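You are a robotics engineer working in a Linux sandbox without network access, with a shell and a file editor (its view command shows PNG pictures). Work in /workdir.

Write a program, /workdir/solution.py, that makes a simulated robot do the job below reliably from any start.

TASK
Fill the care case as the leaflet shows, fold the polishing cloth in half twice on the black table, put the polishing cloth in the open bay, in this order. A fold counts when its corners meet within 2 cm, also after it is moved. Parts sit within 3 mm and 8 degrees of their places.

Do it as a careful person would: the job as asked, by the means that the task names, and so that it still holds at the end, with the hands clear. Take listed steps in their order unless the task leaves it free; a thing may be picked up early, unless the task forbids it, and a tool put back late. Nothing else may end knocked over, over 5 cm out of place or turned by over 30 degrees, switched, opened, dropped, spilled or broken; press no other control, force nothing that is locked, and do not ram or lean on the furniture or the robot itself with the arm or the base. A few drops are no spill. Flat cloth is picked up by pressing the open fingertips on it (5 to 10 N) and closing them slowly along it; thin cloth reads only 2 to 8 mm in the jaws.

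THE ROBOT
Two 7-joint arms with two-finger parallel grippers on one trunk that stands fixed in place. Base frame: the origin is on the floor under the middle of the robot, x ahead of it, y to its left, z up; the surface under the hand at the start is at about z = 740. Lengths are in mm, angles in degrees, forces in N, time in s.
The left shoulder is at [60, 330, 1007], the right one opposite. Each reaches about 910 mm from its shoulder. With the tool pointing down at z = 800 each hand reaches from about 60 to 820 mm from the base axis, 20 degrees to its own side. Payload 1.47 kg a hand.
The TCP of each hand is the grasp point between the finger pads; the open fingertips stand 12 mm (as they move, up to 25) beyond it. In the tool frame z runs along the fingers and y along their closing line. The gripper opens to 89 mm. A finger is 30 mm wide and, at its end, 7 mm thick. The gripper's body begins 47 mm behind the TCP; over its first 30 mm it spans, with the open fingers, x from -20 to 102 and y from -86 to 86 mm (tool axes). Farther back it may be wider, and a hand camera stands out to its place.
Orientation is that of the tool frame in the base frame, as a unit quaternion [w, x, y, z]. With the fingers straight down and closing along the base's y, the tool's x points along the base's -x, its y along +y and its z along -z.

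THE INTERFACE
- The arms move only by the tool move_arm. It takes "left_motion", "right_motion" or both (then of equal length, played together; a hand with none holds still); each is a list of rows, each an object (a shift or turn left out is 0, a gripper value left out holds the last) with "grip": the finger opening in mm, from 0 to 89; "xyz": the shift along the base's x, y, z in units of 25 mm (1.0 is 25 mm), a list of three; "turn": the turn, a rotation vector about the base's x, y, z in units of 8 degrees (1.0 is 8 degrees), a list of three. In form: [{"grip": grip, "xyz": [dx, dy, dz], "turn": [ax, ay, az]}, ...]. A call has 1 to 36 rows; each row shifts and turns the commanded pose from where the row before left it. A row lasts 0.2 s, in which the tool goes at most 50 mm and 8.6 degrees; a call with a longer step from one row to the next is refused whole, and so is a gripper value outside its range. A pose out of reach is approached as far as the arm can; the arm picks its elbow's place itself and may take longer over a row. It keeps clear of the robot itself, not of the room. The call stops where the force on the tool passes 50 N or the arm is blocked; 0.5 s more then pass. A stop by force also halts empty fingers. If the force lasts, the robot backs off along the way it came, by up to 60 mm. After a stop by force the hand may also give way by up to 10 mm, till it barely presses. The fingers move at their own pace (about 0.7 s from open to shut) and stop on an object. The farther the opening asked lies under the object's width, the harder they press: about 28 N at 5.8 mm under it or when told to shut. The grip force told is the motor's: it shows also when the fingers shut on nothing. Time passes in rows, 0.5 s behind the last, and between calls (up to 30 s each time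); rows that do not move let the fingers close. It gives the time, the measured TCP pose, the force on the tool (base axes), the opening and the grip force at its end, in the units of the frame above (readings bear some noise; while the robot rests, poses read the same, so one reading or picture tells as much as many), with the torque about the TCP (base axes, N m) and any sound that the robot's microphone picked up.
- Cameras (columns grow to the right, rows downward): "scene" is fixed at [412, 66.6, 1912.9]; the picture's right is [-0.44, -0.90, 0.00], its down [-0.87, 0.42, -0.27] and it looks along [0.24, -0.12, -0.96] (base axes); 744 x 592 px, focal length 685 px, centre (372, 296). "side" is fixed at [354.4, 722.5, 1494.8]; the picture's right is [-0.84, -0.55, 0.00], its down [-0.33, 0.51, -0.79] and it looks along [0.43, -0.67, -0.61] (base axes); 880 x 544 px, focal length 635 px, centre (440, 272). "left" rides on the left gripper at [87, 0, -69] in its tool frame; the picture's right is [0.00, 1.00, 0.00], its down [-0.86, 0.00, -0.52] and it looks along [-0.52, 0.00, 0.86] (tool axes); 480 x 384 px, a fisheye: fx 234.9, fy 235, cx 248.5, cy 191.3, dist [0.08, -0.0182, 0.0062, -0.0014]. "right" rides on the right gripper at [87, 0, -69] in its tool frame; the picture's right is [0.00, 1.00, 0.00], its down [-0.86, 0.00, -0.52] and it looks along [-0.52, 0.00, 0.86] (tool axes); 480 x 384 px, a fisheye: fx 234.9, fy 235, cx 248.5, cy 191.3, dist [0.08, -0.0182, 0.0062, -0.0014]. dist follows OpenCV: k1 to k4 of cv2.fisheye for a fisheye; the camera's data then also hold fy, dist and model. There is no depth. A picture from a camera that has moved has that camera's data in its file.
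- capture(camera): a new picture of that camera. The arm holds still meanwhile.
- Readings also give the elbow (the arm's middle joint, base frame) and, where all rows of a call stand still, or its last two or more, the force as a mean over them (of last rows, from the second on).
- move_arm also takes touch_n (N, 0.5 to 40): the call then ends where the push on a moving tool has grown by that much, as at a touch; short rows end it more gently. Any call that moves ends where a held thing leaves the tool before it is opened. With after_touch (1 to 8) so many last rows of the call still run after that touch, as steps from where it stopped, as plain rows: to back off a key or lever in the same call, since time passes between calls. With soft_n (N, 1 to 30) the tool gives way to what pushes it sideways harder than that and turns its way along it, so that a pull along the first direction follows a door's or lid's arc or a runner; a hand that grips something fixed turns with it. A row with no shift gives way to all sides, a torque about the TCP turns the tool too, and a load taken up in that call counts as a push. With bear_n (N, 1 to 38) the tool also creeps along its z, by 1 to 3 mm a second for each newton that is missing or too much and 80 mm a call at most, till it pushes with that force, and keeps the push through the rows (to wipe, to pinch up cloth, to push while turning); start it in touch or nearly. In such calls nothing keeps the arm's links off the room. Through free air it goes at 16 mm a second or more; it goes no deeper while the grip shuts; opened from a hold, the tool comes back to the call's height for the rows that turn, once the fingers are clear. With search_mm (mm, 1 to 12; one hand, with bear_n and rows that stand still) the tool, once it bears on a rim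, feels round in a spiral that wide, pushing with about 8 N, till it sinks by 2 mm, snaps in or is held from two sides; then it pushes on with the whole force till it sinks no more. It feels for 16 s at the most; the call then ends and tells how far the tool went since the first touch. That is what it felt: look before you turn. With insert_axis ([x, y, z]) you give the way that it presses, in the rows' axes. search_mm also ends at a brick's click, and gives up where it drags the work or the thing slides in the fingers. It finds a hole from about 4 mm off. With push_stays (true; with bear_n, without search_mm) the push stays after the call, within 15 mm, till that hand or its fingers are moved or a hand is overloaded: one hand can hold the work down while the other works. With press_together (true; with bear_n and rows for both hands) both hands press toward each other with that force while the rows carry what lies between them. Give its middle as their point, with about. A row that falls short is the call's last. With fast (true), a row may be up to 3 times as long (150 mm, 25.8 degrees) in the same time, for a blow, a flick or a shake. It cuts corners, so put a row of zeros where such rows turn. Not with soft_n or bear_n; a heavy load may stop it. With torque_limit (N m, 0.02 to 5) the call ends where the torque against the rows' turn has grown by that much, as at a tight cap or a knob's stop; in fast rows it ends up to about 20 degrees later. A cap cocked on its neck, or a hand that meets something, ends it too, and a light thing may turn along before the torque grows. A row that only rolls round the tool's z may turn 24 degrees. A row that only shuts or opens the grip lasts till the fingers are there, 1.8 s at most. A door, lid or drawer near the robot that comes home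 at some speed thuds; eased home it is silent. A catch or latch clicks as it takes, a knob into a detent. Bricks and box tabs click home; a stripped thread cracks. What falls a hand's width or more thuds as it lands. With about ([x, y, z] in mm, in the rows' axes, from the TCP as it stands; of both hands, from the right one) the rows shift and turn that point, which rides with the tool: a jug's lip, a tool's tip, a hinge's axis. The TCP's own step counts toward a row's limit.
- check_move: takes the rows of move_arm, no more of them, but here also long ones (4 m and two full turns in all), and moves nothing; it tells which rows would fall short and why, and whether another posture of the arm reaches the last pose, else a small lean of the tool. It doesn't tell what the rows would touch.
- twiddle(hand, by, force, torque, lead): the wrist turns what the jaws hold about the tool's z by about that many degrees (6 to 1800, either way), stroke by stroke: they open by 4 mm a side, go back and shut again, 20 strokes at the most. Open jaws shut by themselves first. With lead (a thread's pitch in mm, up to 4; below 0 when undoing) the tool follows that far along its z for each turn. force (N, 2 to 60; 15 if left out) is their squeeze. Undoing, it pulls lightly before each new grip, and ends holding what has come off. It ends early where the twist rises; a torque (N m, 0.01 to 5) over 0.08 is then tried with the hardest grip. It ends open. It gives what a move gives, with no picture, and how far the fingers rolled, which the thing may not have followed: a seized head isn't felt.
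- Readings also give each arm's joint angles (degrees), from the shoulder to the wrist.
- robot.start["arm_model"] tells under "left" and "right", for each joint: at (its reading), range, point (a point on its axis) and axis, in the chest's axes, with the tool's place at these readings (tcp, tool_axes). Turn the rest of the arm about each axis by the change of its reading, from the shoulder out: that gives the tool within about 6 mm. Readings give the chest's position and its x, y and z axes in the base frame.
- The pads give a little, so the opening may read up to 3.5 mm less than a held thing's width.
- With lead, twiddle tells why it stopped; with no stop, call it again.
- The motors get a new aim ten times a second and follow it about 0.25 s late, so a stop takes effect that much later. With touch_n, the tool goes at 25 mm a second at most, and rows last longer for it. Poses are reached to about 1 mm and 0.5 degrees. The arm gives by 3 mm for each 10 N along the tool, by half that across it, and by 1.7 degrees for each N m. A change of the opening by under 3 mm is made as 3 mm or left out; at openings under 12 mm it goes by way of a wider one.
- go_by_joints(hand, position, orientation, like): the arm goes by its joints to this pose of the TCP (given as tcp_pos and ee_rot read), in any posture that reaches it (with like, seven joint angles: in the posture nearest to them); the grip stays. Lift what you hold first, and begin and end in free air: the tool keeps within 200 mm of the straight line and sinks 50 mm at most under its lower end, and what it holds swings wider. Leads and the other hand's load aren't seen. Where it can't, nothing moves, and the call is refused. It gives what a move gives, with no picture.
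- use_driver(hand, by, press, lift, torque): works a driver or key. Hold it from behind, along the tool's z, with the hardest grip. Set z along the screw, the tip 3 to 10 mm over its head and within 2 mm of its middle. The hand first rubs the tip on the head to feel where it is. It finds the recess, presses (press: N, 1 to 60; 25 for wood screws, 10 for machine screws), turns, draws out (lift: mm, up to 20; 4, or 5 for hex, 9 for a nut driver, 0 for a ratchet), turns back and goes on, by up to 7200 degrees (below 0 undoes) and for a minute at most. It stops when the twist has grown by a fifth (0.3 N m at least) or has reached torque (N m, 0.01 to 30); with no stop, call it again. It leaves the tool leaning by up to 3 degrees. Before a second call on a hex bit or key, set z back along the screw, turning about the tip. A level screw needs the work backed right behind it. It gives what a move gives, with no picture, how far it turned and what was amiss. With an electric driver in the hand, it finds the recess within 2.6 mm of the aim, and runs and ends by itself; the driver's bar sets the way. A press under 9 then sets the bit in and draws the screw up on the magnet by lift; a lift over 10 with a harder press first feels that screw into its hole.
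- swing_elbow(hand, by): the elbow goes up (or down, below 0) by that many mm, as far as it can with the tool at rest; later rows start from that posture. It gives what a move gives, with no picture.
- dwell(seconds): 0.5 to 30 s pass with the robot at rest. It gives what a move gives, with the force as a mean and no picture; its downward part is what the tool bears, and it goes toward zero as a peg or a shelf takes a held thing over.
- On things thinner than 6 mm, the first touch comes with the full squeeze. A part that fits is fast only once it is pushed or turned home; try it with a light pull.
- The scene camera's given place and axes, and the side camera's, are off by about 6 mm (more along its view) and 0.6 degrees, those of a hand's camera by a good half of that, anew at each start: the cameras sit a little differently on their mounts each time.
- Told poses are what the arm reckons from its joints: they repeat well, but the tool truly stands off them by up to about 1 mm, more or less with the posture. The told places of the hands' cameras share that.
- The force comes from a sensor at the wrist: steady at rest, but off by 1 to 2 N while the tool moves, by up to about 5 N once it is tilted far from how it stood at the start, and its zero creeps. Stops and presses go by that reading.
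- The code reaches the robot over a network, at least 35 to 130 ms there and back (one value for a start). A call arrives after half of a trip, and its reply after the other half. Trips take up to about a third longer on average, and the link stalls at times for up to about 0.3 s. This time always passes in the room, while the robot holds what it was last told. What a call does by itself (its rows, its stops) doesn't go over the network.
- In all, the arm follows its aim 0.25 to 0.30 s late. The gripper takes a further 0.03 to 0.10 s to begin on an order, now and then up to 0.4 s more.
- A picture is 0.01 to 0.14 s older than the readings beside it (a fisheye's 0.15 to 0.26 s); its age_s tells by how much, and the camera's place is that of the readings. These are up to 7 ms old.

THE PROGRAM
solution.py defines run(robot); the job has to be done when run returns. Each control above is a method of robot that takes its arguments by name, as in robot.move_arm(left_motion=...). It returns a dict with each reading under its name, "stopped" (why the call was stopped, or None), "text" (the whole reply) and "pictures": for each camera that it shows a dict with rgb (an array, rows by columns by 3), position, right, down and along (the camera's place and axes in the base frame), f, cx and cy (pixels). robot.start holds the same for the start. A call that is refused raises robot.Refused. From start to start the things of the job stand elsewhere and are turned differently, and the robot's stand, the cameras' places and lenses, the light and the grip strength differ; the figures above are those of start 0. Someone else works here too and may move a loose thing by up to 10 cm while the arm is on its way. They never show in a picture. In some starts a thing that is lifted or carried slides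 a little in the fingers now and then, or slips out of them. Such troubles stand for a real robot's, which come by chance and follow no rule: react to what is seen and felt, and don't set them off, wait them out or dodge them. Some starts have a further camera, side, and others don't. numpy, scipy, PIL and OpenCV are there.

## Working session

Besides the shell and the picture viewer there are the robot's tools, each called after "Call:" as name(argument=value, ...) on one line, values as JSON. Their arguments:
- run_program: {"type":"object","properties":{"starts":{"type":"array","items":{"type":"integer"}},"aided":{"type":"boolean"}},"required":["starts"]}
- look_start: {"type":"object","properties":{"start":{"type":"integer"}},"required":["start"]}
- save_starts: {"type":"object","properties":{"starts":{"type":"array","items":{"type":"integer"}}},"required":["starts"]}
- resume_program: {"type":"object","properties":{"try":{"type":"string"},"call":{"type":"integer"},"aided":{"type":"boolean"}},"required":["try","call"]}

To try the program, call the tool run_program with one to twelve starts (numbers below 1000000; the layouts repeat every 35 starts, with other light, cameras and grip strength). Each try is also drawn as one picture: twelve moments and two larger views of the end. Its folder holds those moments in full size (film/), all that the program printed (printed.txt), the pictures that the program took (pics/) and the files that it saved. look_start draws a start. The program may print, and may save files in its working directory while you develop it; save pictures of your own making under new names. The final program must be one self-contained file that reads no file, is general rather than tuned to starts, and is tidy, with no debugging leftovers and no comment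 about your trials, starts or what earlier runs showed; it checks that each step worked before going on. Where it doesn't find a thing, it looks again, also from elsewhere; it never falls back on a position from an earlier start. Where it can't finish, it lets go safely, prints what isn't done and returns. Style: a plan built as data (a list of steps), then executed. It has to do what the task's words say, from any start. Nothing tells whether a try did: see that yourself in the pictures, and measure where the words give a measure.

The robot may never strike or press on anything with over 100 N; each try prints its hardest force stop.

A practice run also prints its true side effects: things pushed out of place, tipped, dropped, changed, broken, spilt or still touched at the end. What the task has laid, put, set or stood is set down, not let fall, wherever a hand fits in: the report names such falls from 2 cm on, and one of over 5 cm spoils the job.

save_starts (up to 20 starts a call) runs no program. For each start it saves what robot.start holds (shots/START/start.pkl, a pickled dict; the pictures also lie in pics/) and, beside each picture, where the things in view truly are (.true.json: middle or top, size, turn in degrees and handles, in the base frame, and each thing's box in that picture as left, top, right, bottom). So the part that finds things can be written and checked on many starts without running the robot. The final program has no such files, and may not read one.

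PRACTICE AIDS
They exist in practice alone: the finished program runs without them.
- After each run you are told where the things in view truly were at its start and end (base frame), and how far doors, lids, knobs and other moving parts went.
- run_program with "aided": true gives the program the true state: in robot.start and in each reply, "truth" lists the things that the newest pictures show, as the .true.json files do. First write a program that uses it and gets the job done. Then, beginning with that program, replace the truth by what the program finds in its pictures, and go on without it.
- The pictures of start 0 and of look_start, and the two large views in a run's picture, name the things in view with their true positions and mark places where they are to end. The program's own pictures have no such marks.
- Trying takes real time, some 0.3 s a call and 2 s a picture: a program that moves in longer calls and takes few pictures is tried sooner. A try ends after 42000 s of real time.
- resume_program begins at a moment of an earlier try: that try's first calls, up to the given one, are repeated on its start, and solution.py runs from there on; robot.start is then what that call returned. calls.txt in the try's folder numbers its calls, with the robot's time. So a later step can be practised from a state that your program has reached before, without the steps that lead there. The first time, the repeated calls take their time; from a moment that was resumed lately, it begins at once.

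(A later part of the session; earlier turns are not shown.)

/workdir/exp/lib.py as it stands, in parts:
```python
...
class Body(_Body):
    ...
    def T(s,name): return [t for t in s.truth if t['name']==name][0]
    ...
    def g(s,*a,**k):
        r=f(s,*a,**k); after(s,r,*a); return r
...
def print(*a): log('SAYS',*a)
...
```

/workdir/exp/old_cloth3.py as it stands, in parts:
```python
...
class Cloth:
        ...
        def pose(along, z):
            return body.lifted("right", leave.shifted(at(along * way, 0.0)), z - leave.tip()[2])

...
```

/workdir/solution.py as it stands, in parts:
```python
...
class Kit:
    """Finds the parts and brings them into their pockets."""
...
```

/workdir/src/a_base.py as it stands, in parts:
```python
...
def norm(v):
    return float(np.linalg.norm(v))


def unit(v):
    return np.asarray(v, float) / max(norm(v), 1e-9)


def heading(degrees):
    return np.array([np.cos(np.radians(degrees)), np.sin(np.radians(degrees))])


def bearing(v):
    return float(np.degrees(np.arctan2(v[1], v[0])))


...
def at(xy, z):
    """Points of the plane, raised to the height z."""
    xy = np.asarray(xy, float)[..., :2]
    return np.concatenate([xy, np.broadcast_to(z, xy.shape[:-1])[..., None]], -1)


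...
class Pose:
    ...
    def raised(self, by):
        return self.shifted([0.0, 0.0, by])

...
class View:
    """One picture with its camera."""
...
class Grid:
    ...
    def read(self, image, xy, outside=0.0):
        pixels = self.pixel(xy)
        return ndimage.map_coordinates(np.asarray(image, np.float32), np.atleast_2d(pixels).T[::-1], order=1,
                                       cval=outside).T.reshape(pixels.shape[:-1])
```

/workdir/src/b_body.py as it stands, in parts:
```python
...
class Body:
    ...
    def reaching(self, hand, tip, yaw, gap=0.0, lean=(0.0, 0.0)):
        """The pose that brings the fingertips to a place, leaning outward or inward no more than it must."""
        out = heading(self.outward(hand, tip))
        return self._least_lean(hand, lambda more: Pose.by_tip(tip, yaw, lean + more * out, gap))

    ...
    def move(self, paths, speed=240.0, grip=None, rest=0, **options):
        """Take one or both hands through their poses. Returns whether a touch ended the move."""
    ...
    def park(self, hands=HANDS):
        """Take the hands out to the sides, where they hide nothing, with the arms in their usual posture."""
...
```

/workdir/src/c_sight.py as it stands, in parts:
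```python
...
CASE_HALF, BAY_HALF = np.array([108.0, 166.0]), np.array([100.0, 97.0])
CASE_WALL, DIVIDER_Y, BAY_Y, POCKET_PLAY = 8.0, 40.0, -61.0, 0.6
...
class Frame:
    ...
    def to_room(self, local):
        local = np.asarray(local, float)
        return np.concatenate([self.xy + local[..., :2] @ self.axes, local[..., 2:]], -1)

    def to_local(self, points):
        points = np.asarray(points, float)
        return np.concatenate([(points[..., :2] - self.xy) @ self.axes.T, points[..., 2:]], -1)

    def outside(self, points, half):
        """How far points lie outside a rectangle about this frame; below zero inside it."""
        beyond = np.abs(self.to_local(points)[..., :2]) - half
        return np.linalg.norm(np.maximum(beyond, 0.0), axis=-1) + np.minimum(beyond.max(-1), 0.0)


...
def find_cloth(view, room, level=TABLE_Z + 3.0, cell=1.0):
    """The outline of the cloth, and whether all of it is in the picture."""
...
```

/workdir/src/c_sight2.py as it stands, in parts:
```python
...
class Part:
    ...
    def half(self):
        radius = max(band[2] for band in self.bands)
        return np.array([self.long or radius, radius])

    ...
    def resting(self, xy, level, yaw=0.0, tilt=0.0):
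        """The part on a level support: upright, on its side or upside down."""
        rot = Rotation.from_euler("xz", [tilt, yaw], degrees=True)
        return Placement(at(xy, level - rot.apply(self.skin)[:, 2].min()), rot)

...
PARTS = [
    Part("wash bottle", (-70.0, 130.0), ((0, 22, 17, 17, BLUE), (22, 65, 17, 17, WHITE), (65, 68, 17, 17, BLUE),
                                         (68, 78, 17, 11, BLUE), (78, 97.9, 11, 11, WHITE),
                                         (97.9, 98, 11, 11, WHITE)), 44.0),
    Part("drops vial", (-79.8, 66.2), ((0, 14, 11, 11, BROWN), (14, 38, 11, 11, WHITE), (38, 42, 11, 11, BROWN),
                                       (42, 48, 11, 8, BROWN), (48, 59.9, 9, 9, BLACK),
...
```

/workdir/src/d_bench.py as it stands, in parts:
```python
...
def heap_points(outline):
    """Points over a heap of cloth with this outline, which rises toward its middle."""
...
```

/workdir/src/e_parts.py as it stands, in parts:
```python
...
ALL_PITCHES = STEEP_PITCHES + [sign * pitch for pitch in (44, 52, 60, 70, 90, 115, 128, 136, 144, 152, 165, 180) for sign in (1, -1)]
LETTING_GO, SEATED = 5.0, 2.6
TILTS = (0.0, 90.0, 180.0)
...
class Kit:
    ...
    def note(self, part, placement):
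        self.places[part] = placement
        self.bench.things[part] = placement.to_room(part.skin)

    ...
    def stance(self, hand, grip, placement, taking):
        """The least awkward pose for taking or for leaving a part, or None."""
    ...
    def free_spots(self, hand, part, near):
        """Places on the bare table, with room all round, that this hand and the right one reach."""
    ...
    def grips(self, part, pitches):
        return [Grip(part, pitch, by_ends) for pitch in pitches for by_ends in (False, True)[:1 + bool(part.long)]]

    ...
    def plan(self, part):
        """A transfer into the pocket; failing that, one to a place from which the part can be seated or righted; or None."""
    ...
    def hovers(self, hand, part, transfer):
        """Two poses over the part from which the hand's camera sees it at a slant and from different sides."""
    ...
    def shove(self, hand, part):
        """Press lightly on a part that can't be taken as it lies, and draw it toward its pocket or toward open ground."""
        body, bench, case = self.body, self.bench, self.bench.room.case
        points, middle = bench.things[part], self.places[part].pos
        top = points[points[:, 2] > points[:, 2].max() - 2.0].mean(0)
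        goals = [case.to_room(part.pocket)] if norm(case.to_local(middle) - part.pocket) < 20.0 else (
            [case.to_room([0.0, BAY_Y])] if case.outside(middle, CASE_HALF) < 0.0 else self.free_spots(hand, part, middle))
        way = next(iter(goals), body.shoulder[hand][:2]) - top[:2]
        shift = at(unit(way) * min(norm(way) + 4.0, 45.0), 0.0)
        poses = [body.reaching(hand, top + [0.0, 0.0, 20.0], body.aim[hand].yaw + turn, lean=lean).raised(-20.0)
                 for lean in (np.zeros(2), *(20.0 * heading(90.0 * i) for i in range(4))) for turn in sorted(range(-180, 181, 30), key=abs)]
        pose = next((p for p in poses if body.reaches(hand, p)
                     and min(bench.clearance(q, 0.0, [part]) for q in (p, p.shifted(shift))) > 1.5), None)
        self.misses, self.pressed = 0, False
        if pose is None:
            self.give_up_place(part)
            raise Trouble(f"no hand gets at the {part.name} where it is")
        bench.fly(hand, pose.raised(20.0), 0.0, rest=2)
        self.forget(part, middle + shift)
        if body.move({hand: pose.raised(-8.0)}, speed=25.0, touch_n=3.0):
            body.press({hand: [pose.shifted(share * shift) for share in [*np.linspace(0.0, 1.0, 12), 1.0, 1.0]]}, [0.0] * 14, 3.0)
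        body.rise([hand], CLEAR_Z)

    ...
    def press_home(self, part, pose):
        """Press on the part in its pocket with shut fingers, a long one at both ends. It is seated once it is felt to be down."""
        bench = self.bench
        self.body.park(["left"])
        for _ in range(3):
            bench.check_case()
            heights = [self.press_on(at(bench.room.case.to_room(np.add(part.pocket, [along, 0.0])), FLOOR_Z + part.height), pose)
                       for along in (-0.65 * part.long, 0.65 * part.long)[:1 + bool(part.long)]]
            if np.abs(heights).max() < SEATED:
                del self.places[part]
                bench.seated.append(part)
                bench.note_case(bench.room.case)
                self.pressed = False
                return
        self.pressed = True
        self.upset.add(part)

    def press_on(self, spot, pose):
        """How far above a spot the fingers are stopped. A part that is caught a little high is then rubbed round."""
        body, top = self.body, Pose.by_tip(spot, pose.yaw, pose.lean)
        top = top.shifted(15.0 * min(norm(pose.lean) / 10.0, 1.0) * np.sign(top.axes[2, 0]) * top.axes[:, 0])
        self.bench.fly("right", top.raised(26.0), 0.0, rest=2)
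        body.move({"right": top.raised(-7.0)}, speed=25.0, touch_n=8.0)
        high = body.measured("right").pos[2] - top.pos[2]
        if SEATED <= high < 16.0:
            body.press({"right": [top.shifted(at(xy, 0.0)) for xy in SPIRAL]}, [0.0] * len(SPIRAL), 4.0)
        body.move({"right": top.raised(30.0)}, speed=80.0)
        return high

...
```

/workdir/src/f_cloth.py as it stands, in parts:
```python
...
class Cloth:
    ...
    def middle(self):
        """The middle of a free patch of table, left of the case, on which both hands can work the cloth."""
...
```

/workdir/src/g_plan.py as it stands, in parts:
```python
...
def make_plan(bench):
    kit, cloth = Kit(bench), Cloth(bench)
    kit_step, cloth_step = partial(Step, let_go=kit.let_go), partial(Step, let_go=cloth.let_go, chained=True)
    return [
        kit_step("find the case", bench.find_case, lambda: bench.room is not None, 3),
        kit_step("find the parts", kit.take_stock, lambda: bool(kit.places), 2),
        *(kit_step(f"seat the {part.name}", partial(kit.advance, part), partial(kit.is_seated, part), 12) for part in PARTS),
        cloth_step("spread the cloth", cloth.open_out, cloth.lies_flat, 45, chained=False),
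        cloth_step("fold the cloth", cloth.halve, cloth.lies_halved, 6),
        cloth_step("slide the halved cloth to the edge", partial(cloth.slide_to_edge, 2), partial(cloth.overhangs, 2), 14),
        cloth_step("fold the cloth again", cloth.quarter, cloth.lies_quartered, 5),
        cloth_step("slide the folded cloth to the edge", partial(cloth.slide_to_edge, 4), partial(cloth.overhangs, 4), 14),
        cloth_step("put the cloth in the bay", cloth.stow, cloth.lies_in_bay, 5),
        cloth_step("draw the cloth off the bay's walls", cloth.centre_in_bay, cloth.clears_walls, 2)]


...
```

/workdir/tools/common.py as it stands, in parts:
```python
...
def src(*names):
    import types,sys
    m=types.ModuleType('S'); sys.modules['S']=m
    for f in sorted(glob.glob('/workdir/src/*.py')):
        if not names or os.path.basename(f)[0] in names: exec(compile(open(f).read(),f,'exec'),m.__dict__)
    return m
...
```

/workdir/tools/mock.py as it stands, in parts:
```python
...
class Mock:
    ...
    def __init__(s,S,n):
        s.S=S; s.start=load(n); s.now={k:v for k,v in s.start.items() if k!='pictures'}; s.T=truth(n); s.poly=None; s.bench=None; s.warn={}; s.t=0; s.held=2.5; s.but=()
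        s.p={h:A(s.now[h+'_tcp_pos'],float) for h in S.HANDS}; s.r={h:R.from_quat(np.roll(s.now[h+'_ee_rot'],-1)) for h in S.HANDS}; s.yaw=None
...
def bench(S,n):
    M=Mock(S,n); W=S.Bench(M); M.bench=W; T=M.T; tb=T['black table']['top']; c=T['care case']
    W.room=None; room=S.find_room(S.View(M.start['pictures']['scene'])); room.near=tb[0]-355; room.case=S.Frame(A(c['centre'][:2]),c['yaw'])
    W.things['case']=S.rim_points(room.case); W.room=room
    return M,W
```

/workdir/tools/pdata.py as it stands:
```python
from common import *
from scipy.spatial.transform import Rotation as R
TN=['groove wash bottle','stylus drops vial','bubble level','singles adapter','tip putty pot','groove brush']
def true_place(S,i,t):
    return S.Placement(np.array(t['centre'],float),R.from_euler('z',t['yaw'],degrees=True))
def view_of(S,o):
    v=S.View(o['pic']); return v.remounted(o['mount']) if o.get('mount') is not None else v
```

```bash
cd /workdir/tools; cat > t_sh.py <<'E'
from mock import *
from pdata import *
import time
S=src()
for n,i,bs in ((34,0,(0,45,90)),(0,0,(0,45)),(10,0,(0,90)),(10,1,(0,)),(2,0,(90,))):
  for b in bs:
    M,W=bench(S,n); K=S.Kit(W); T=M.T; B=W.body
    view=S.View(M.start['pictures']['scene']); o,_=S.find_cloth(view,W.room,752,3.0); K.heap=S.heap_points(o)
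    for j,p in enumerate(S.PARTS):
        if TN[j] in T and j>=i: K.note(p,true_place(S,j,T[TN[j]]))
    p=S.PARTS[i]; keep=K.places[p]; B.park(); M.touch=lambda P:False; M.but=(p,)
    bb=S.bearing(keep.pos[:2]-[60,330])+b; xy=keep.pos[:2]+S.heading(bb)*(p.height/2+p.half[0])
    K.note(p,p.resting(xy,740.,bb+90,90)); out=[]
    for k in range(4):
        pl=K.places[p]; picks=[g.pitch for g in K.grips(p,S.ALL_PITCHES) if K.stance('left',g,pl,True)]
        t=K.plan(p); out.append((pl.pos[:2].round().tolist(),round(S.norm(pl.pos[:2]-[60,330])),picks,t and t.grip.pitch,round(min(np.linalg.norm(W.things[q][:,None,:2]-W.things[p][::9,:2],axis=-1).min() for q in W.things if q is not p))))
        if t: break
        try:
            hv=K.hovers('left',p,None); K.shove('left',p); out.append(('shoved',round(S.norm(B.aim['left'].lean)))); K.note(p,S.replace(pl,pos=S.at(K.lost_at,pl.pos[2])))
        except S.Trouble as e: out.append(str(e)); break
    print(n,p.name,b,out,M.warn)
E
python t_sh.py
```

```text
Traceback (most recent call last):
  File "/workdir/tools/t_sh.py", line 19, in <module>
    hv=K.hovers('left',p,None); K.shove('left',p); out.append(('shoved',round(S.norm(B.aim['left'].lean)))); K.note(p,S.replace(pl,pos=S.at(K.lost_at,pl.pos[2])))
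                                ~~~~~~~^^^^^^^^^^
  File "/workdir/src/e_parts.py", line 321, in shove
    goals = [case.to_room(part.pocket)] if norm(case.to_local(middle) - part.pocket) < 20.0 else (
                                                ~~~~~~~~~~~~~~~~~~~~~~^~~~~~~~~~~~~
ValueError: operands could not be broadcast together with shapes (3,) (2,) 
```

```bash
cd /workdir; sed -n 1,72p src/c_sight.py; sed -i 's/if norm(case.to_local(middle) - part.pocket) < 20.0/if norm(case.to_local(middle[:2]) - part.pocket) < 20.0/' src/e_parts.py; cd tools; python t_sh.py
```

```text
# ---------------------------------------------------------------- seeing the room

TABLE_Z, FLOOR_Z, INSERT_Z, RIM_Z = 740.0, 748.0, 766.0, 780.0
CASE_HALF, BAY_HALF = np.array([108.0, 166.0]), np.array([100.0, 97.0])
CASE_WALL, DIVIDER_Y, BAY_Y, POCKET_PLAY = 8.0, 40.0, -61.0, 0.6
CLOTH = np.array([294.5, 315.0])
LEAFLET_HALF, LEAFLET_HEIGHT, LEAFLET_DEPTH = 220.0, 265.0, 195.0


@dataclass(frozen=True)
class Frame:
    """A place on the table and the bearing of its own x axis."""
    xy: np.ndarray
    yaw: float

    @property
    def axes(self):
        return np.array([heading(self.yaw), heading(self.yaw + 90.0)])

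    def to_room(self, local):
        local = np.asarray(local, float)
        return np.concatenate([self.xy + local[..., :2] @ self.axes, local[..., 2:]], -1)

    def to_local(self, points):
        points = np.asarray(points, float)
        return np.concatenate([(points[..., :2] - self.xy) @ self.axes.T, points[..., 2:]], -1)

    def outside(self, points, half):
        """How far points lie outside a rectangle about this frame; below zero inside it."""
        beyond = np.abs(self.to_local(points)[..., :2]) - half
        return np.linalg.norm(np.maximum(beyond, 0.0), axis=-1) + np.minimum(beyond.max(-1), 0.0)


@dataclass
class Room:
    """The table's edges, the foot line of the standing leaflet, and the case."""
    near: float
    right: float
    left: float
    leaflet: Frame = None
    case: Frame = None

    def grid(self, cell):
        return Grid([self.near + 300.0, (self.left + self.right) / 2], np.array([340.0, 660.0]), cell)

    def inside(self, xy):
        """How far points are from the nearest of the table's near and side edges."""
        return np.minimum(xy[..., 0] - self.near, np.minimum(xy[..., 1] - self.right, self.left - xy[..., 1]))

    def off_leaflet(self, points):
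        """How far points are from the leaflet, whose face leans back from its foot."""
        if self.leaflet is None:
            return np.full(points.shape[:-1], 999.0)
        deep, side, z = np.moveaxis(self.leaflet.to_local(points), -1, 0)
        front = (z - TABLE_Z) * LEAFLET_DEPTH / 2 / LEAFLET_HEIGHT - deep
        return np.max([front, np.abs(side) - LEAFLET_HALF, z - TABLE_Z - LEAFLET_HEIGHT], 0)

    def free(self, xy, margin=0.0):
        """Where the bare table top is."""
        return ((self.inside(xy) > margin) & (self.case.outside(xy, CASE_HALF) > margin)
                & (self.off_leaflet(at(xy, TABLE_Z)) > margin))

    def support(self, xy, part):
        """The height of what a part at this place rests on."""
        local = self.case.to_local(xy)
        if self.case.outside(xy, CASE_HALF) > 0.0:
            return TABLE_Z
        return FLOOR_Z if local[1] < DIVIDER_Y or norm(local - part.pocket) < 4.0 else INSERT_Z


34 wash bottle 0 [([897.0, 440.0], 845, [-128, -136, -144, -152], None, 215), ('shoved', 31), ([867.0, 407.0], 810, [-115, -128, -136, -144, -152], -115, 170)] {}
34 wash bottle 45 [([872.0, 483.0], 827, [-144, -152], None, 231), ('shoved', 27), ([844.0, 448.0], 793, [128, -128, -136, -144, -152], 128, 186)] {}
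34 wash bottle 90 [([823.0, 496.0], 781, [], None, 218), ('shoved', 19), ([799.0, 459.0], 750, [], None, 174), ('shoved', 12), ([774.0, 421.0], 720, [], None, 129), ('shoved', 6), ([749.0, 384.0], 691, [52, -52, 60, -60, 70, -70, 90, -90, 115, -115], 52, 85)] {}
0 wash bottle 0 [([532.0, 193.0], 492, [], None, 0), 'no hand gets at the wash bottle where it is'] {}
0 wash bottle 45 [([527.0, 243.0], 475, [], None, 7), ('shoved', 0), ([526.0, 198.0], 484, [44, 52, -52, 60, -60, 70, -70, 90, -90], -60, 1)] {}
10 wash bottle 0 [([893.0, 288.0], 834, [-128, -136, -144, -152], None, 123), ('shoved', 28), ([853.0, 267.0], 795, [-115, -128, -136, -144], -115, 119)] {}
10 wash bottle 90 [([830.0, 357.0], 771, [], None, 59), ('shoved', 16), ([796.0, 328.0], 736, [], None, 33), ('shoved', 9), ([761.0, 300.0], 702, [90, -90], -90, 40)] {}
10 drops vial 0 [([524.0, 496.0], 492, [], None, 13), 'no hand gets at the drops vial where it is'] {}
2 wash bottle 90 [([800.0, 177.0], 756, [], None, 190), ('shoved', 13), ([767.0, 147.0], 730, [], None, 171), ('shoved', 8), ([734.0, 116.0], 707, [], -128, 148)] {}
```

```bash
cd /workdir; python - <<'E'
p='src/e_parts.py'; s=open(p).read()
def rep(a,b):
    global s
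    assert s.count(a)==1,(s.count(a),a); s=s.replace(a,b)
rep('''        goals = [case.to_room(part.pocket)] if norm(case.to_local(middle[:2]) - part.pocket) < 20.0 else (
            [case.to_room([0.0, BAY_Y])] if case.outside(middle, CASE_HALF) < 0.0 else self.free_spots(hand, part, middle))
        way = next(iter(goals), body.shoulder[hand][:2]) - top[:2]
        shift = at(unit(way) * min(norm(way) + 4.0, 45.0), 0.0)
        poses = [body.reaching(hand, top + [0.0, 0.0, 20.0], body.aim[hand].yaw + turn, lean=lean).raised(-20.0)
''','''        if norm(case.to_room(part.pocket) - middle[:2]) < 20.0:
            way = case.to_room(part.pocket) - top[:2]
        elif case.outside(middle, CASE_HALF) < 0.0:
            way = case.to_room([0.0, BAY_Y]) - top[:2]
        else:
            way = next(iter(self.free_spots(hand, part, middle)), body.shoulder[hand][:2]) - top[:2]
        shift = at(unit(way) * np.clip(norm(way), 10.0, 34.0), 0.0)
        poses = [body.reaching(hand, top - shift / 4 + [0.0, 0.0, 20.0], body.aim[hand].yaw + turn, lean=lean).raised(-20.0)
''')
rep('''                self.pressed = False
                return
        self.pressed = True''','''                self.pressed = False
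                return
            if not any(SEATED <= high < CAUGHT for high in heights):
                break
        self.pressed = True''')
rep("LETTING_GO, SEATED = 5.0, 2.6","LETTING_GO, SEATED, CAUGHT = 5.0, 2.6, 16.0")
rep("if SEATED <= high < 16.0:","if SEATED <= high < CAUGHT:")
rep("body.move({hand: pose.raised(-8.0)}, speed=25.0, touch_n=3.0)","body.move({hand: pose.raised(-12.0)}, speed=25.0, touch_n=3.0)")
open(p,'w').write(s)
E
sed -i 's/partial(kit.is_seated, part), 12)/partial(kit.is_seated, part), 20)/' src/g_plan.py
for d in runs/025_* runs/024_*; do grep -m1 -H OVERHANGS $d/log.txt | sed 's/runs.//; s/.log.txt:OVERHANGS//' | tr -d ' '; grep -m1 '^CLAMP' $d/log.txt | tr -d ' '| cut -c1-200; done; sed -n 81,396p src/c_sight.py | grep -n "def \|^class " 
```

```text
025_start169[[-21,71],[296,76],[297,-70],[-20,-72]]true[[-17,69,-6],[-15,71,-1],[295,74,2],[294,72,1]]near191.8
025_start170[[-22,70],[297,76],[299,-69],[-19,-79]]true[[296,69,1],[292,74,9],[-18,65,2],[-14,65,-3]]near341.6
CLAMP(0,32){'left':([56,90],3.2),'right':([-64,-90],2.3)}[[291,71,1],[286,76,9],[-13,64,26],[-12,64,22]]
025_start172[[-18,85],[280,74],[275,-84],[-20,-74]]true[[275,-83,3],[-18,-76,-3],[-18,-76,-7],[272,-80,1]]near393.2
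CLAMP(0,32){'left':([65,90],2.9),'right':([-55,-90],2.9)}[[268,-82,3],[-17,-72,29],[-17,-73,26],[265,-79,1]]
025_start173[[-16,83],[279,75],[277,-81],[-21,-74]]true[[-20,-72,-1],[274,-79,1],[276,-80,3],[-16,-73,6]]near341.7
CLAMP(0,32){'left':([65,90],2.9),'right':([-55,-90],2.9)}[[-15,-70,24],[267,-79,1],[269,-80,3],[-15,-70,26]]
025_start177[[-19,73],[299,74],[300,-72],[-17,-74]]true[[-18,71,-3],[-13,71,3],[296,71,3],[296,72,1]]near441.9
CLAMP(0,32){'left':([59,90],2.7),'right':([-61,-90],2.4)}[[-14,69,24],[-13,68,24],[289,72,3],[289,73,1]]
025_start178[[-23,86],[273,78],[276,-79],[-24,-72]]true[[276,-78,6],[-21,-71,-3],[-21,-69,-6],[275,-74,3]]near290.5
CLAMP(1,32){'right':([38,90],2.7)}[[266,-83,6],[-18,-69,31],[-21,-68,24],[264,-80,3]]
025_start181[[-17,84],[279,72],[278,-86],[-19,-73]]true[[277,-84,10],[-13,-76,-2],[-15,-74,-4],[276,-83,1]]near341.4
CLAMP(0,32){'left':([66,90],2.9),'right':([-54,-90],2.9)}[[270,-84,10],[-13,-72,26],[-12,-71,23],[270,-83,2]]
025_start183[[-21,88],[276,75],[277,-82],[-22,-69]]true[[278,-80,6],[-18,-68,-2],[-21,-65,-7],[274,-78,1]]near390.0
CLAMP(0,32){'left':([78,90],2.9),'right':([-42,-90],2.9)}[[268,-81,6],[-16,-65,28],[-17,-64,27],[266,-78,1]]
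025_start190[[-15,83],[279,75],[277,-83],[-19,-74]]true[[276,-81,3],[-15,-74,2],[-17,-71,0],[275,-78,1]]near441.4
CLAMP(0,32){'left':([64,90],2.9),'right':([-56,-90],2.9)}[[269,-79,3],[-14,-72,25],[-13,-70,22],[268,-76,1]]
024_start140[[-21,71],[296,76],[299,-68],[-20,-75]]true[[-20,66,-3],[-17,67,10],[293,74,6],[293,75,1]]near442.6
CLAMP(0,32.0){'left':([58,90],2.9),'right':([-62,-90],2.9)}[[-16,64,26],[-15,66,27],[286,73,6],[286,74,1]]
024_start143[[-24,81],[274,82],[279,-74],[-21,-76]]true[[-21,83,1],[270,87,3],[273,84,1],[-13,81,0]]near292.7
CLAMP(1,32.0){'right':([123,90],2.7)}[[-17,79,33],[264,90,3],[268,87,1],[-20,76,18]]
024_start145[[-23,80],[277,84],[282,-73],[-20,-79]]true[[-15,79,2],[273,81,2],[277,79,1],[-8,79,0]]near290.1
CLAMP(0,32.0){'left':([60,90],3.2),'right':([-60,-90],2.9)}[[-14,76,25],[270,78,2],[274,75,1],[-10,77,16]]
024_start147[[-17,81],[282,75],[277,-79],[-17,-76]]true[[-14,81,1],[273,68,16],[283,72,5],[-9,81,-2]]near389.7
CLAMP(0,32.0){'left':([62,90],3.1),'right':([-58,-90],2.8)}[[-15,80,26],[265,70,16],[275,74,5],[-12,79,18]]
024_start149[[-24,70],[292,77],[296,-71],[-22,-74]]true[[293,74,1],[288,69,18],[-21,69,0],[-18,69,-5]]near442.0
CLAMP(0,32.0){'left':([88,90],2.9),'right':([-32,-90],2.9)}[[287,75,1],[282,70,18],[-17,64,30],[-16,64,26]]
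024_start150[[-21,81],[276,80],[280,-76],[-15,-78]]true[[-16,80,3],[275,81,5],[277,78,4],[-11,80,0]]near439.9
CLAMP(0,32.0){'left':([96,90],3.5),'right':([-24,-90],2.8)}[[-14,77,26],[269,78,5],[272,75,4],[-12,77,19]]
024_start152[[-19,78],[278,79],[277,-76],[-17,-81]]true[[-18,77,3],[276,78,3],[276,74,1],[-15,76,0]]near341.3
CLAMP(0,32.0){'left':([58,90],2.7),'right':([-62,-90],2.7)}[[-14,74,29],[267,81,3],[268,77,1],[-13,73,24]]
024_start157[[-23,74],[292,81],[300,-67],[-22,-74]]true[[292,79,7],[293,78,1],[-17,73,-8],[-18,73,1]]near391.5
CLAMP(0,32.0){'left':([89,90],2.7),'right':([-31,-90],2.7)}[[286,78,5],[288,76,1],[-15,69,26],[-16,69,29]]
024_start158[[-25,73],[292,80],[300,-66],[-20,-72]]true[[-18,74,-3],[-18,73,3],[291,80,3],[291,81,2]]near341.3
CLAMP(0,32.0){'left':([61,90],2.9),'right':([-59,-90],2.9)}[[-13,71,25],[-15,69,29],[287,77,3],[288,79,2]]
024_start167[[-23,79],[272,82],[278,-74],[-21,-79]]true[[274,83,1],[-16,78,-2],[-19,80,-1],[269,82,5]]near390.8
CLAMP(0,32.0){'left':([60,90],2.8),'right':([-60,-90],2.8)}[[270,79,1],[-13,75,24],[-16,76,30],[265,78,5]]
024_start169[[-18,78],[279,82],[280,-76],[-17,-80]]true[[-15,78,2],[273,79,1],[282,76,1],[-11,76,0]]near191.8
1:def colour_masks(colours):
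13:def disc(radius):
17:def outlines(mask, grid, close=0.0, trim=0.0):
25:def area(outline):
29:def box_around(outline):
35:def find_room(view):
48:def find_leaflet(paper, grid, near):
62:def find_case(view, room):
76:def edge_pixels(view, image, points, normals, reach):
86:def case_edges(parts):
91:    def straight(centre, half, z, inward, kind):
111:def slide_to_insert(view, case):
120:def fit_case(views, case, missing, calibrate=False):
126:    def placed(state):
130:    def misses(state, seen, spread):
148:def find_near_edge(view, room, y):
161:def find_cloth(view, room, level=TABLE_Z + 3.0, cell=1.0):
182:class Corner:
190:def evenly(outline):
198:def fitted_line(points):
204:def crossing(*lines):
208:def sides_of(corners):
212:def diagonals_of(corners):
216:def misfit(corners, sizes):
222:class Sheet:
225:    def __init__(self, view, outline):
235:    def edge(self, k, begin, end):
246:    def vertices(self):
252:    def whole_tips(self):
262:    def lacks(self):
267:    def shear(self):
272:    def slack(self):
276:    def shade(self):
280:    def bends(self):
284:    def evenness(self, tip, ways):
290:    def corners(self):
309:    def hem_points(self, corner, way):
```

```bash
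cd /workdir; ls; wc -l src/*; cat b.sh; cat src/g_plan.py
```

```text
__pycache__
b.sh
build.sh
exp
pics
runs
shots
solution.py
src
start0
tools
view
   195 src/a_base.py
   257 src/b_body.py
   396 src/c_sight.py
   343 src/c_sight2.py
   135 src/d_bench.py
   496 src/e_parts.py
   624 src/f_cloth.py
    70 src/g_plan.py
  2516 total
#!/bin/bash
cd /workdir; ./build.sh src/a_base.py src/b_body.py src/c_sight.py src/c_sight2.py src/d_bench.py src/e_parts.py src/f_cloth.py src/g_plan.py "$@"


# ---------------------------------------------------------------- the plan

@dataclass(frozen=True)
class Step:
    """Work that is done until its check holds, so many times at most.

    A chained step starts from what the step before it achieved; if that is lost, the plan goes back to it.
    """
    name: str
    work: Callable
    check: Callable
    tries: int
    let_go: Callable
    chained: bool = False


def make_plan(bench):
    kit, cloth = Kit(bench), Cloth(bench)
    kit_step, cloth_step = partial(Step, let_go=kit.let_go), partial(Step, let_go=cloth.let_go, chained=True)
    return [
        kit_step("find the case", bench.find_case, lambda: bench.room is not None, 3),
        kit_step("find the parts", kit.take_stock, lambda: bool(kit.places), 2),
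        *(kit_step(f"seat the {part.name}", partial(kit.advance, part), partial(kit.is_seated, part), 20) for part in PARTS),
        cloth_step("spread the cloth", cloth.open_out, cloth.lies_flat, 45, chained=False),
        cloth_step("fold the cloth", cloth.halve, cloth.lies_halved, 6),
        cloth_step("slide the halved cloth to the edge", partial(cloth.slide_to_edge, 2), partial(cloth.overhangs, 2), 14),
        cloth_step("fold the cloth again", cloth.quarter, cloth.lies_quartered, 5),
        cloth_step("slide the folded cloth to the edge", partial(cloth.slide_to_edge, 4), partial(cloth.overhangs, 4), 14),
        cloth_step("put the cloth in the bay", cloth.stow, cloth.lies_in_bay, 5),
        cloth_step("draw the cloth off the bay's walls", cloth.centre_in_bay, cloth.clears_walls, 2)]


def attempt(action, name, *remedies):
    """The action's result. After a trouble it is false, and the remedies are tried till one of them gets through."""
    try:
        return action()
    except Exception as trouble:
        print(f"{name}: {trouble}")
    if remedies:
        attempt(remedies[0], "letting go", *remedies[1:])
    return False


def execute(plan):
    """Carry out the steps in their order. Returns those that are not done."""
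    def do(action, step):
        return attempt(action, step.name, step.let_go, step.let_go)

    tries_left, i = [step.tries for step in plan], 0
    while i < len(plan):
        step = plan[i]
        if do(step.check, step):
            i += 1
        elif not tries_left[i]:
            break
        elif step.chained and not do(plan[i - 1].check, plan[i - 1]):
            i -= 1
        else:
            tries_left[i] -= 1
            do(step.work, step)
    return plan[i:]


def run(robot):
    bench = Bench(robot)
    left_over = execute(make_plan(bench))
    attempt(bench.body.park, "take the hands away", bench.body.park)
    print("Not done: " + "; ".join(step.name for step in left_over) if left_over else "All done.")
```

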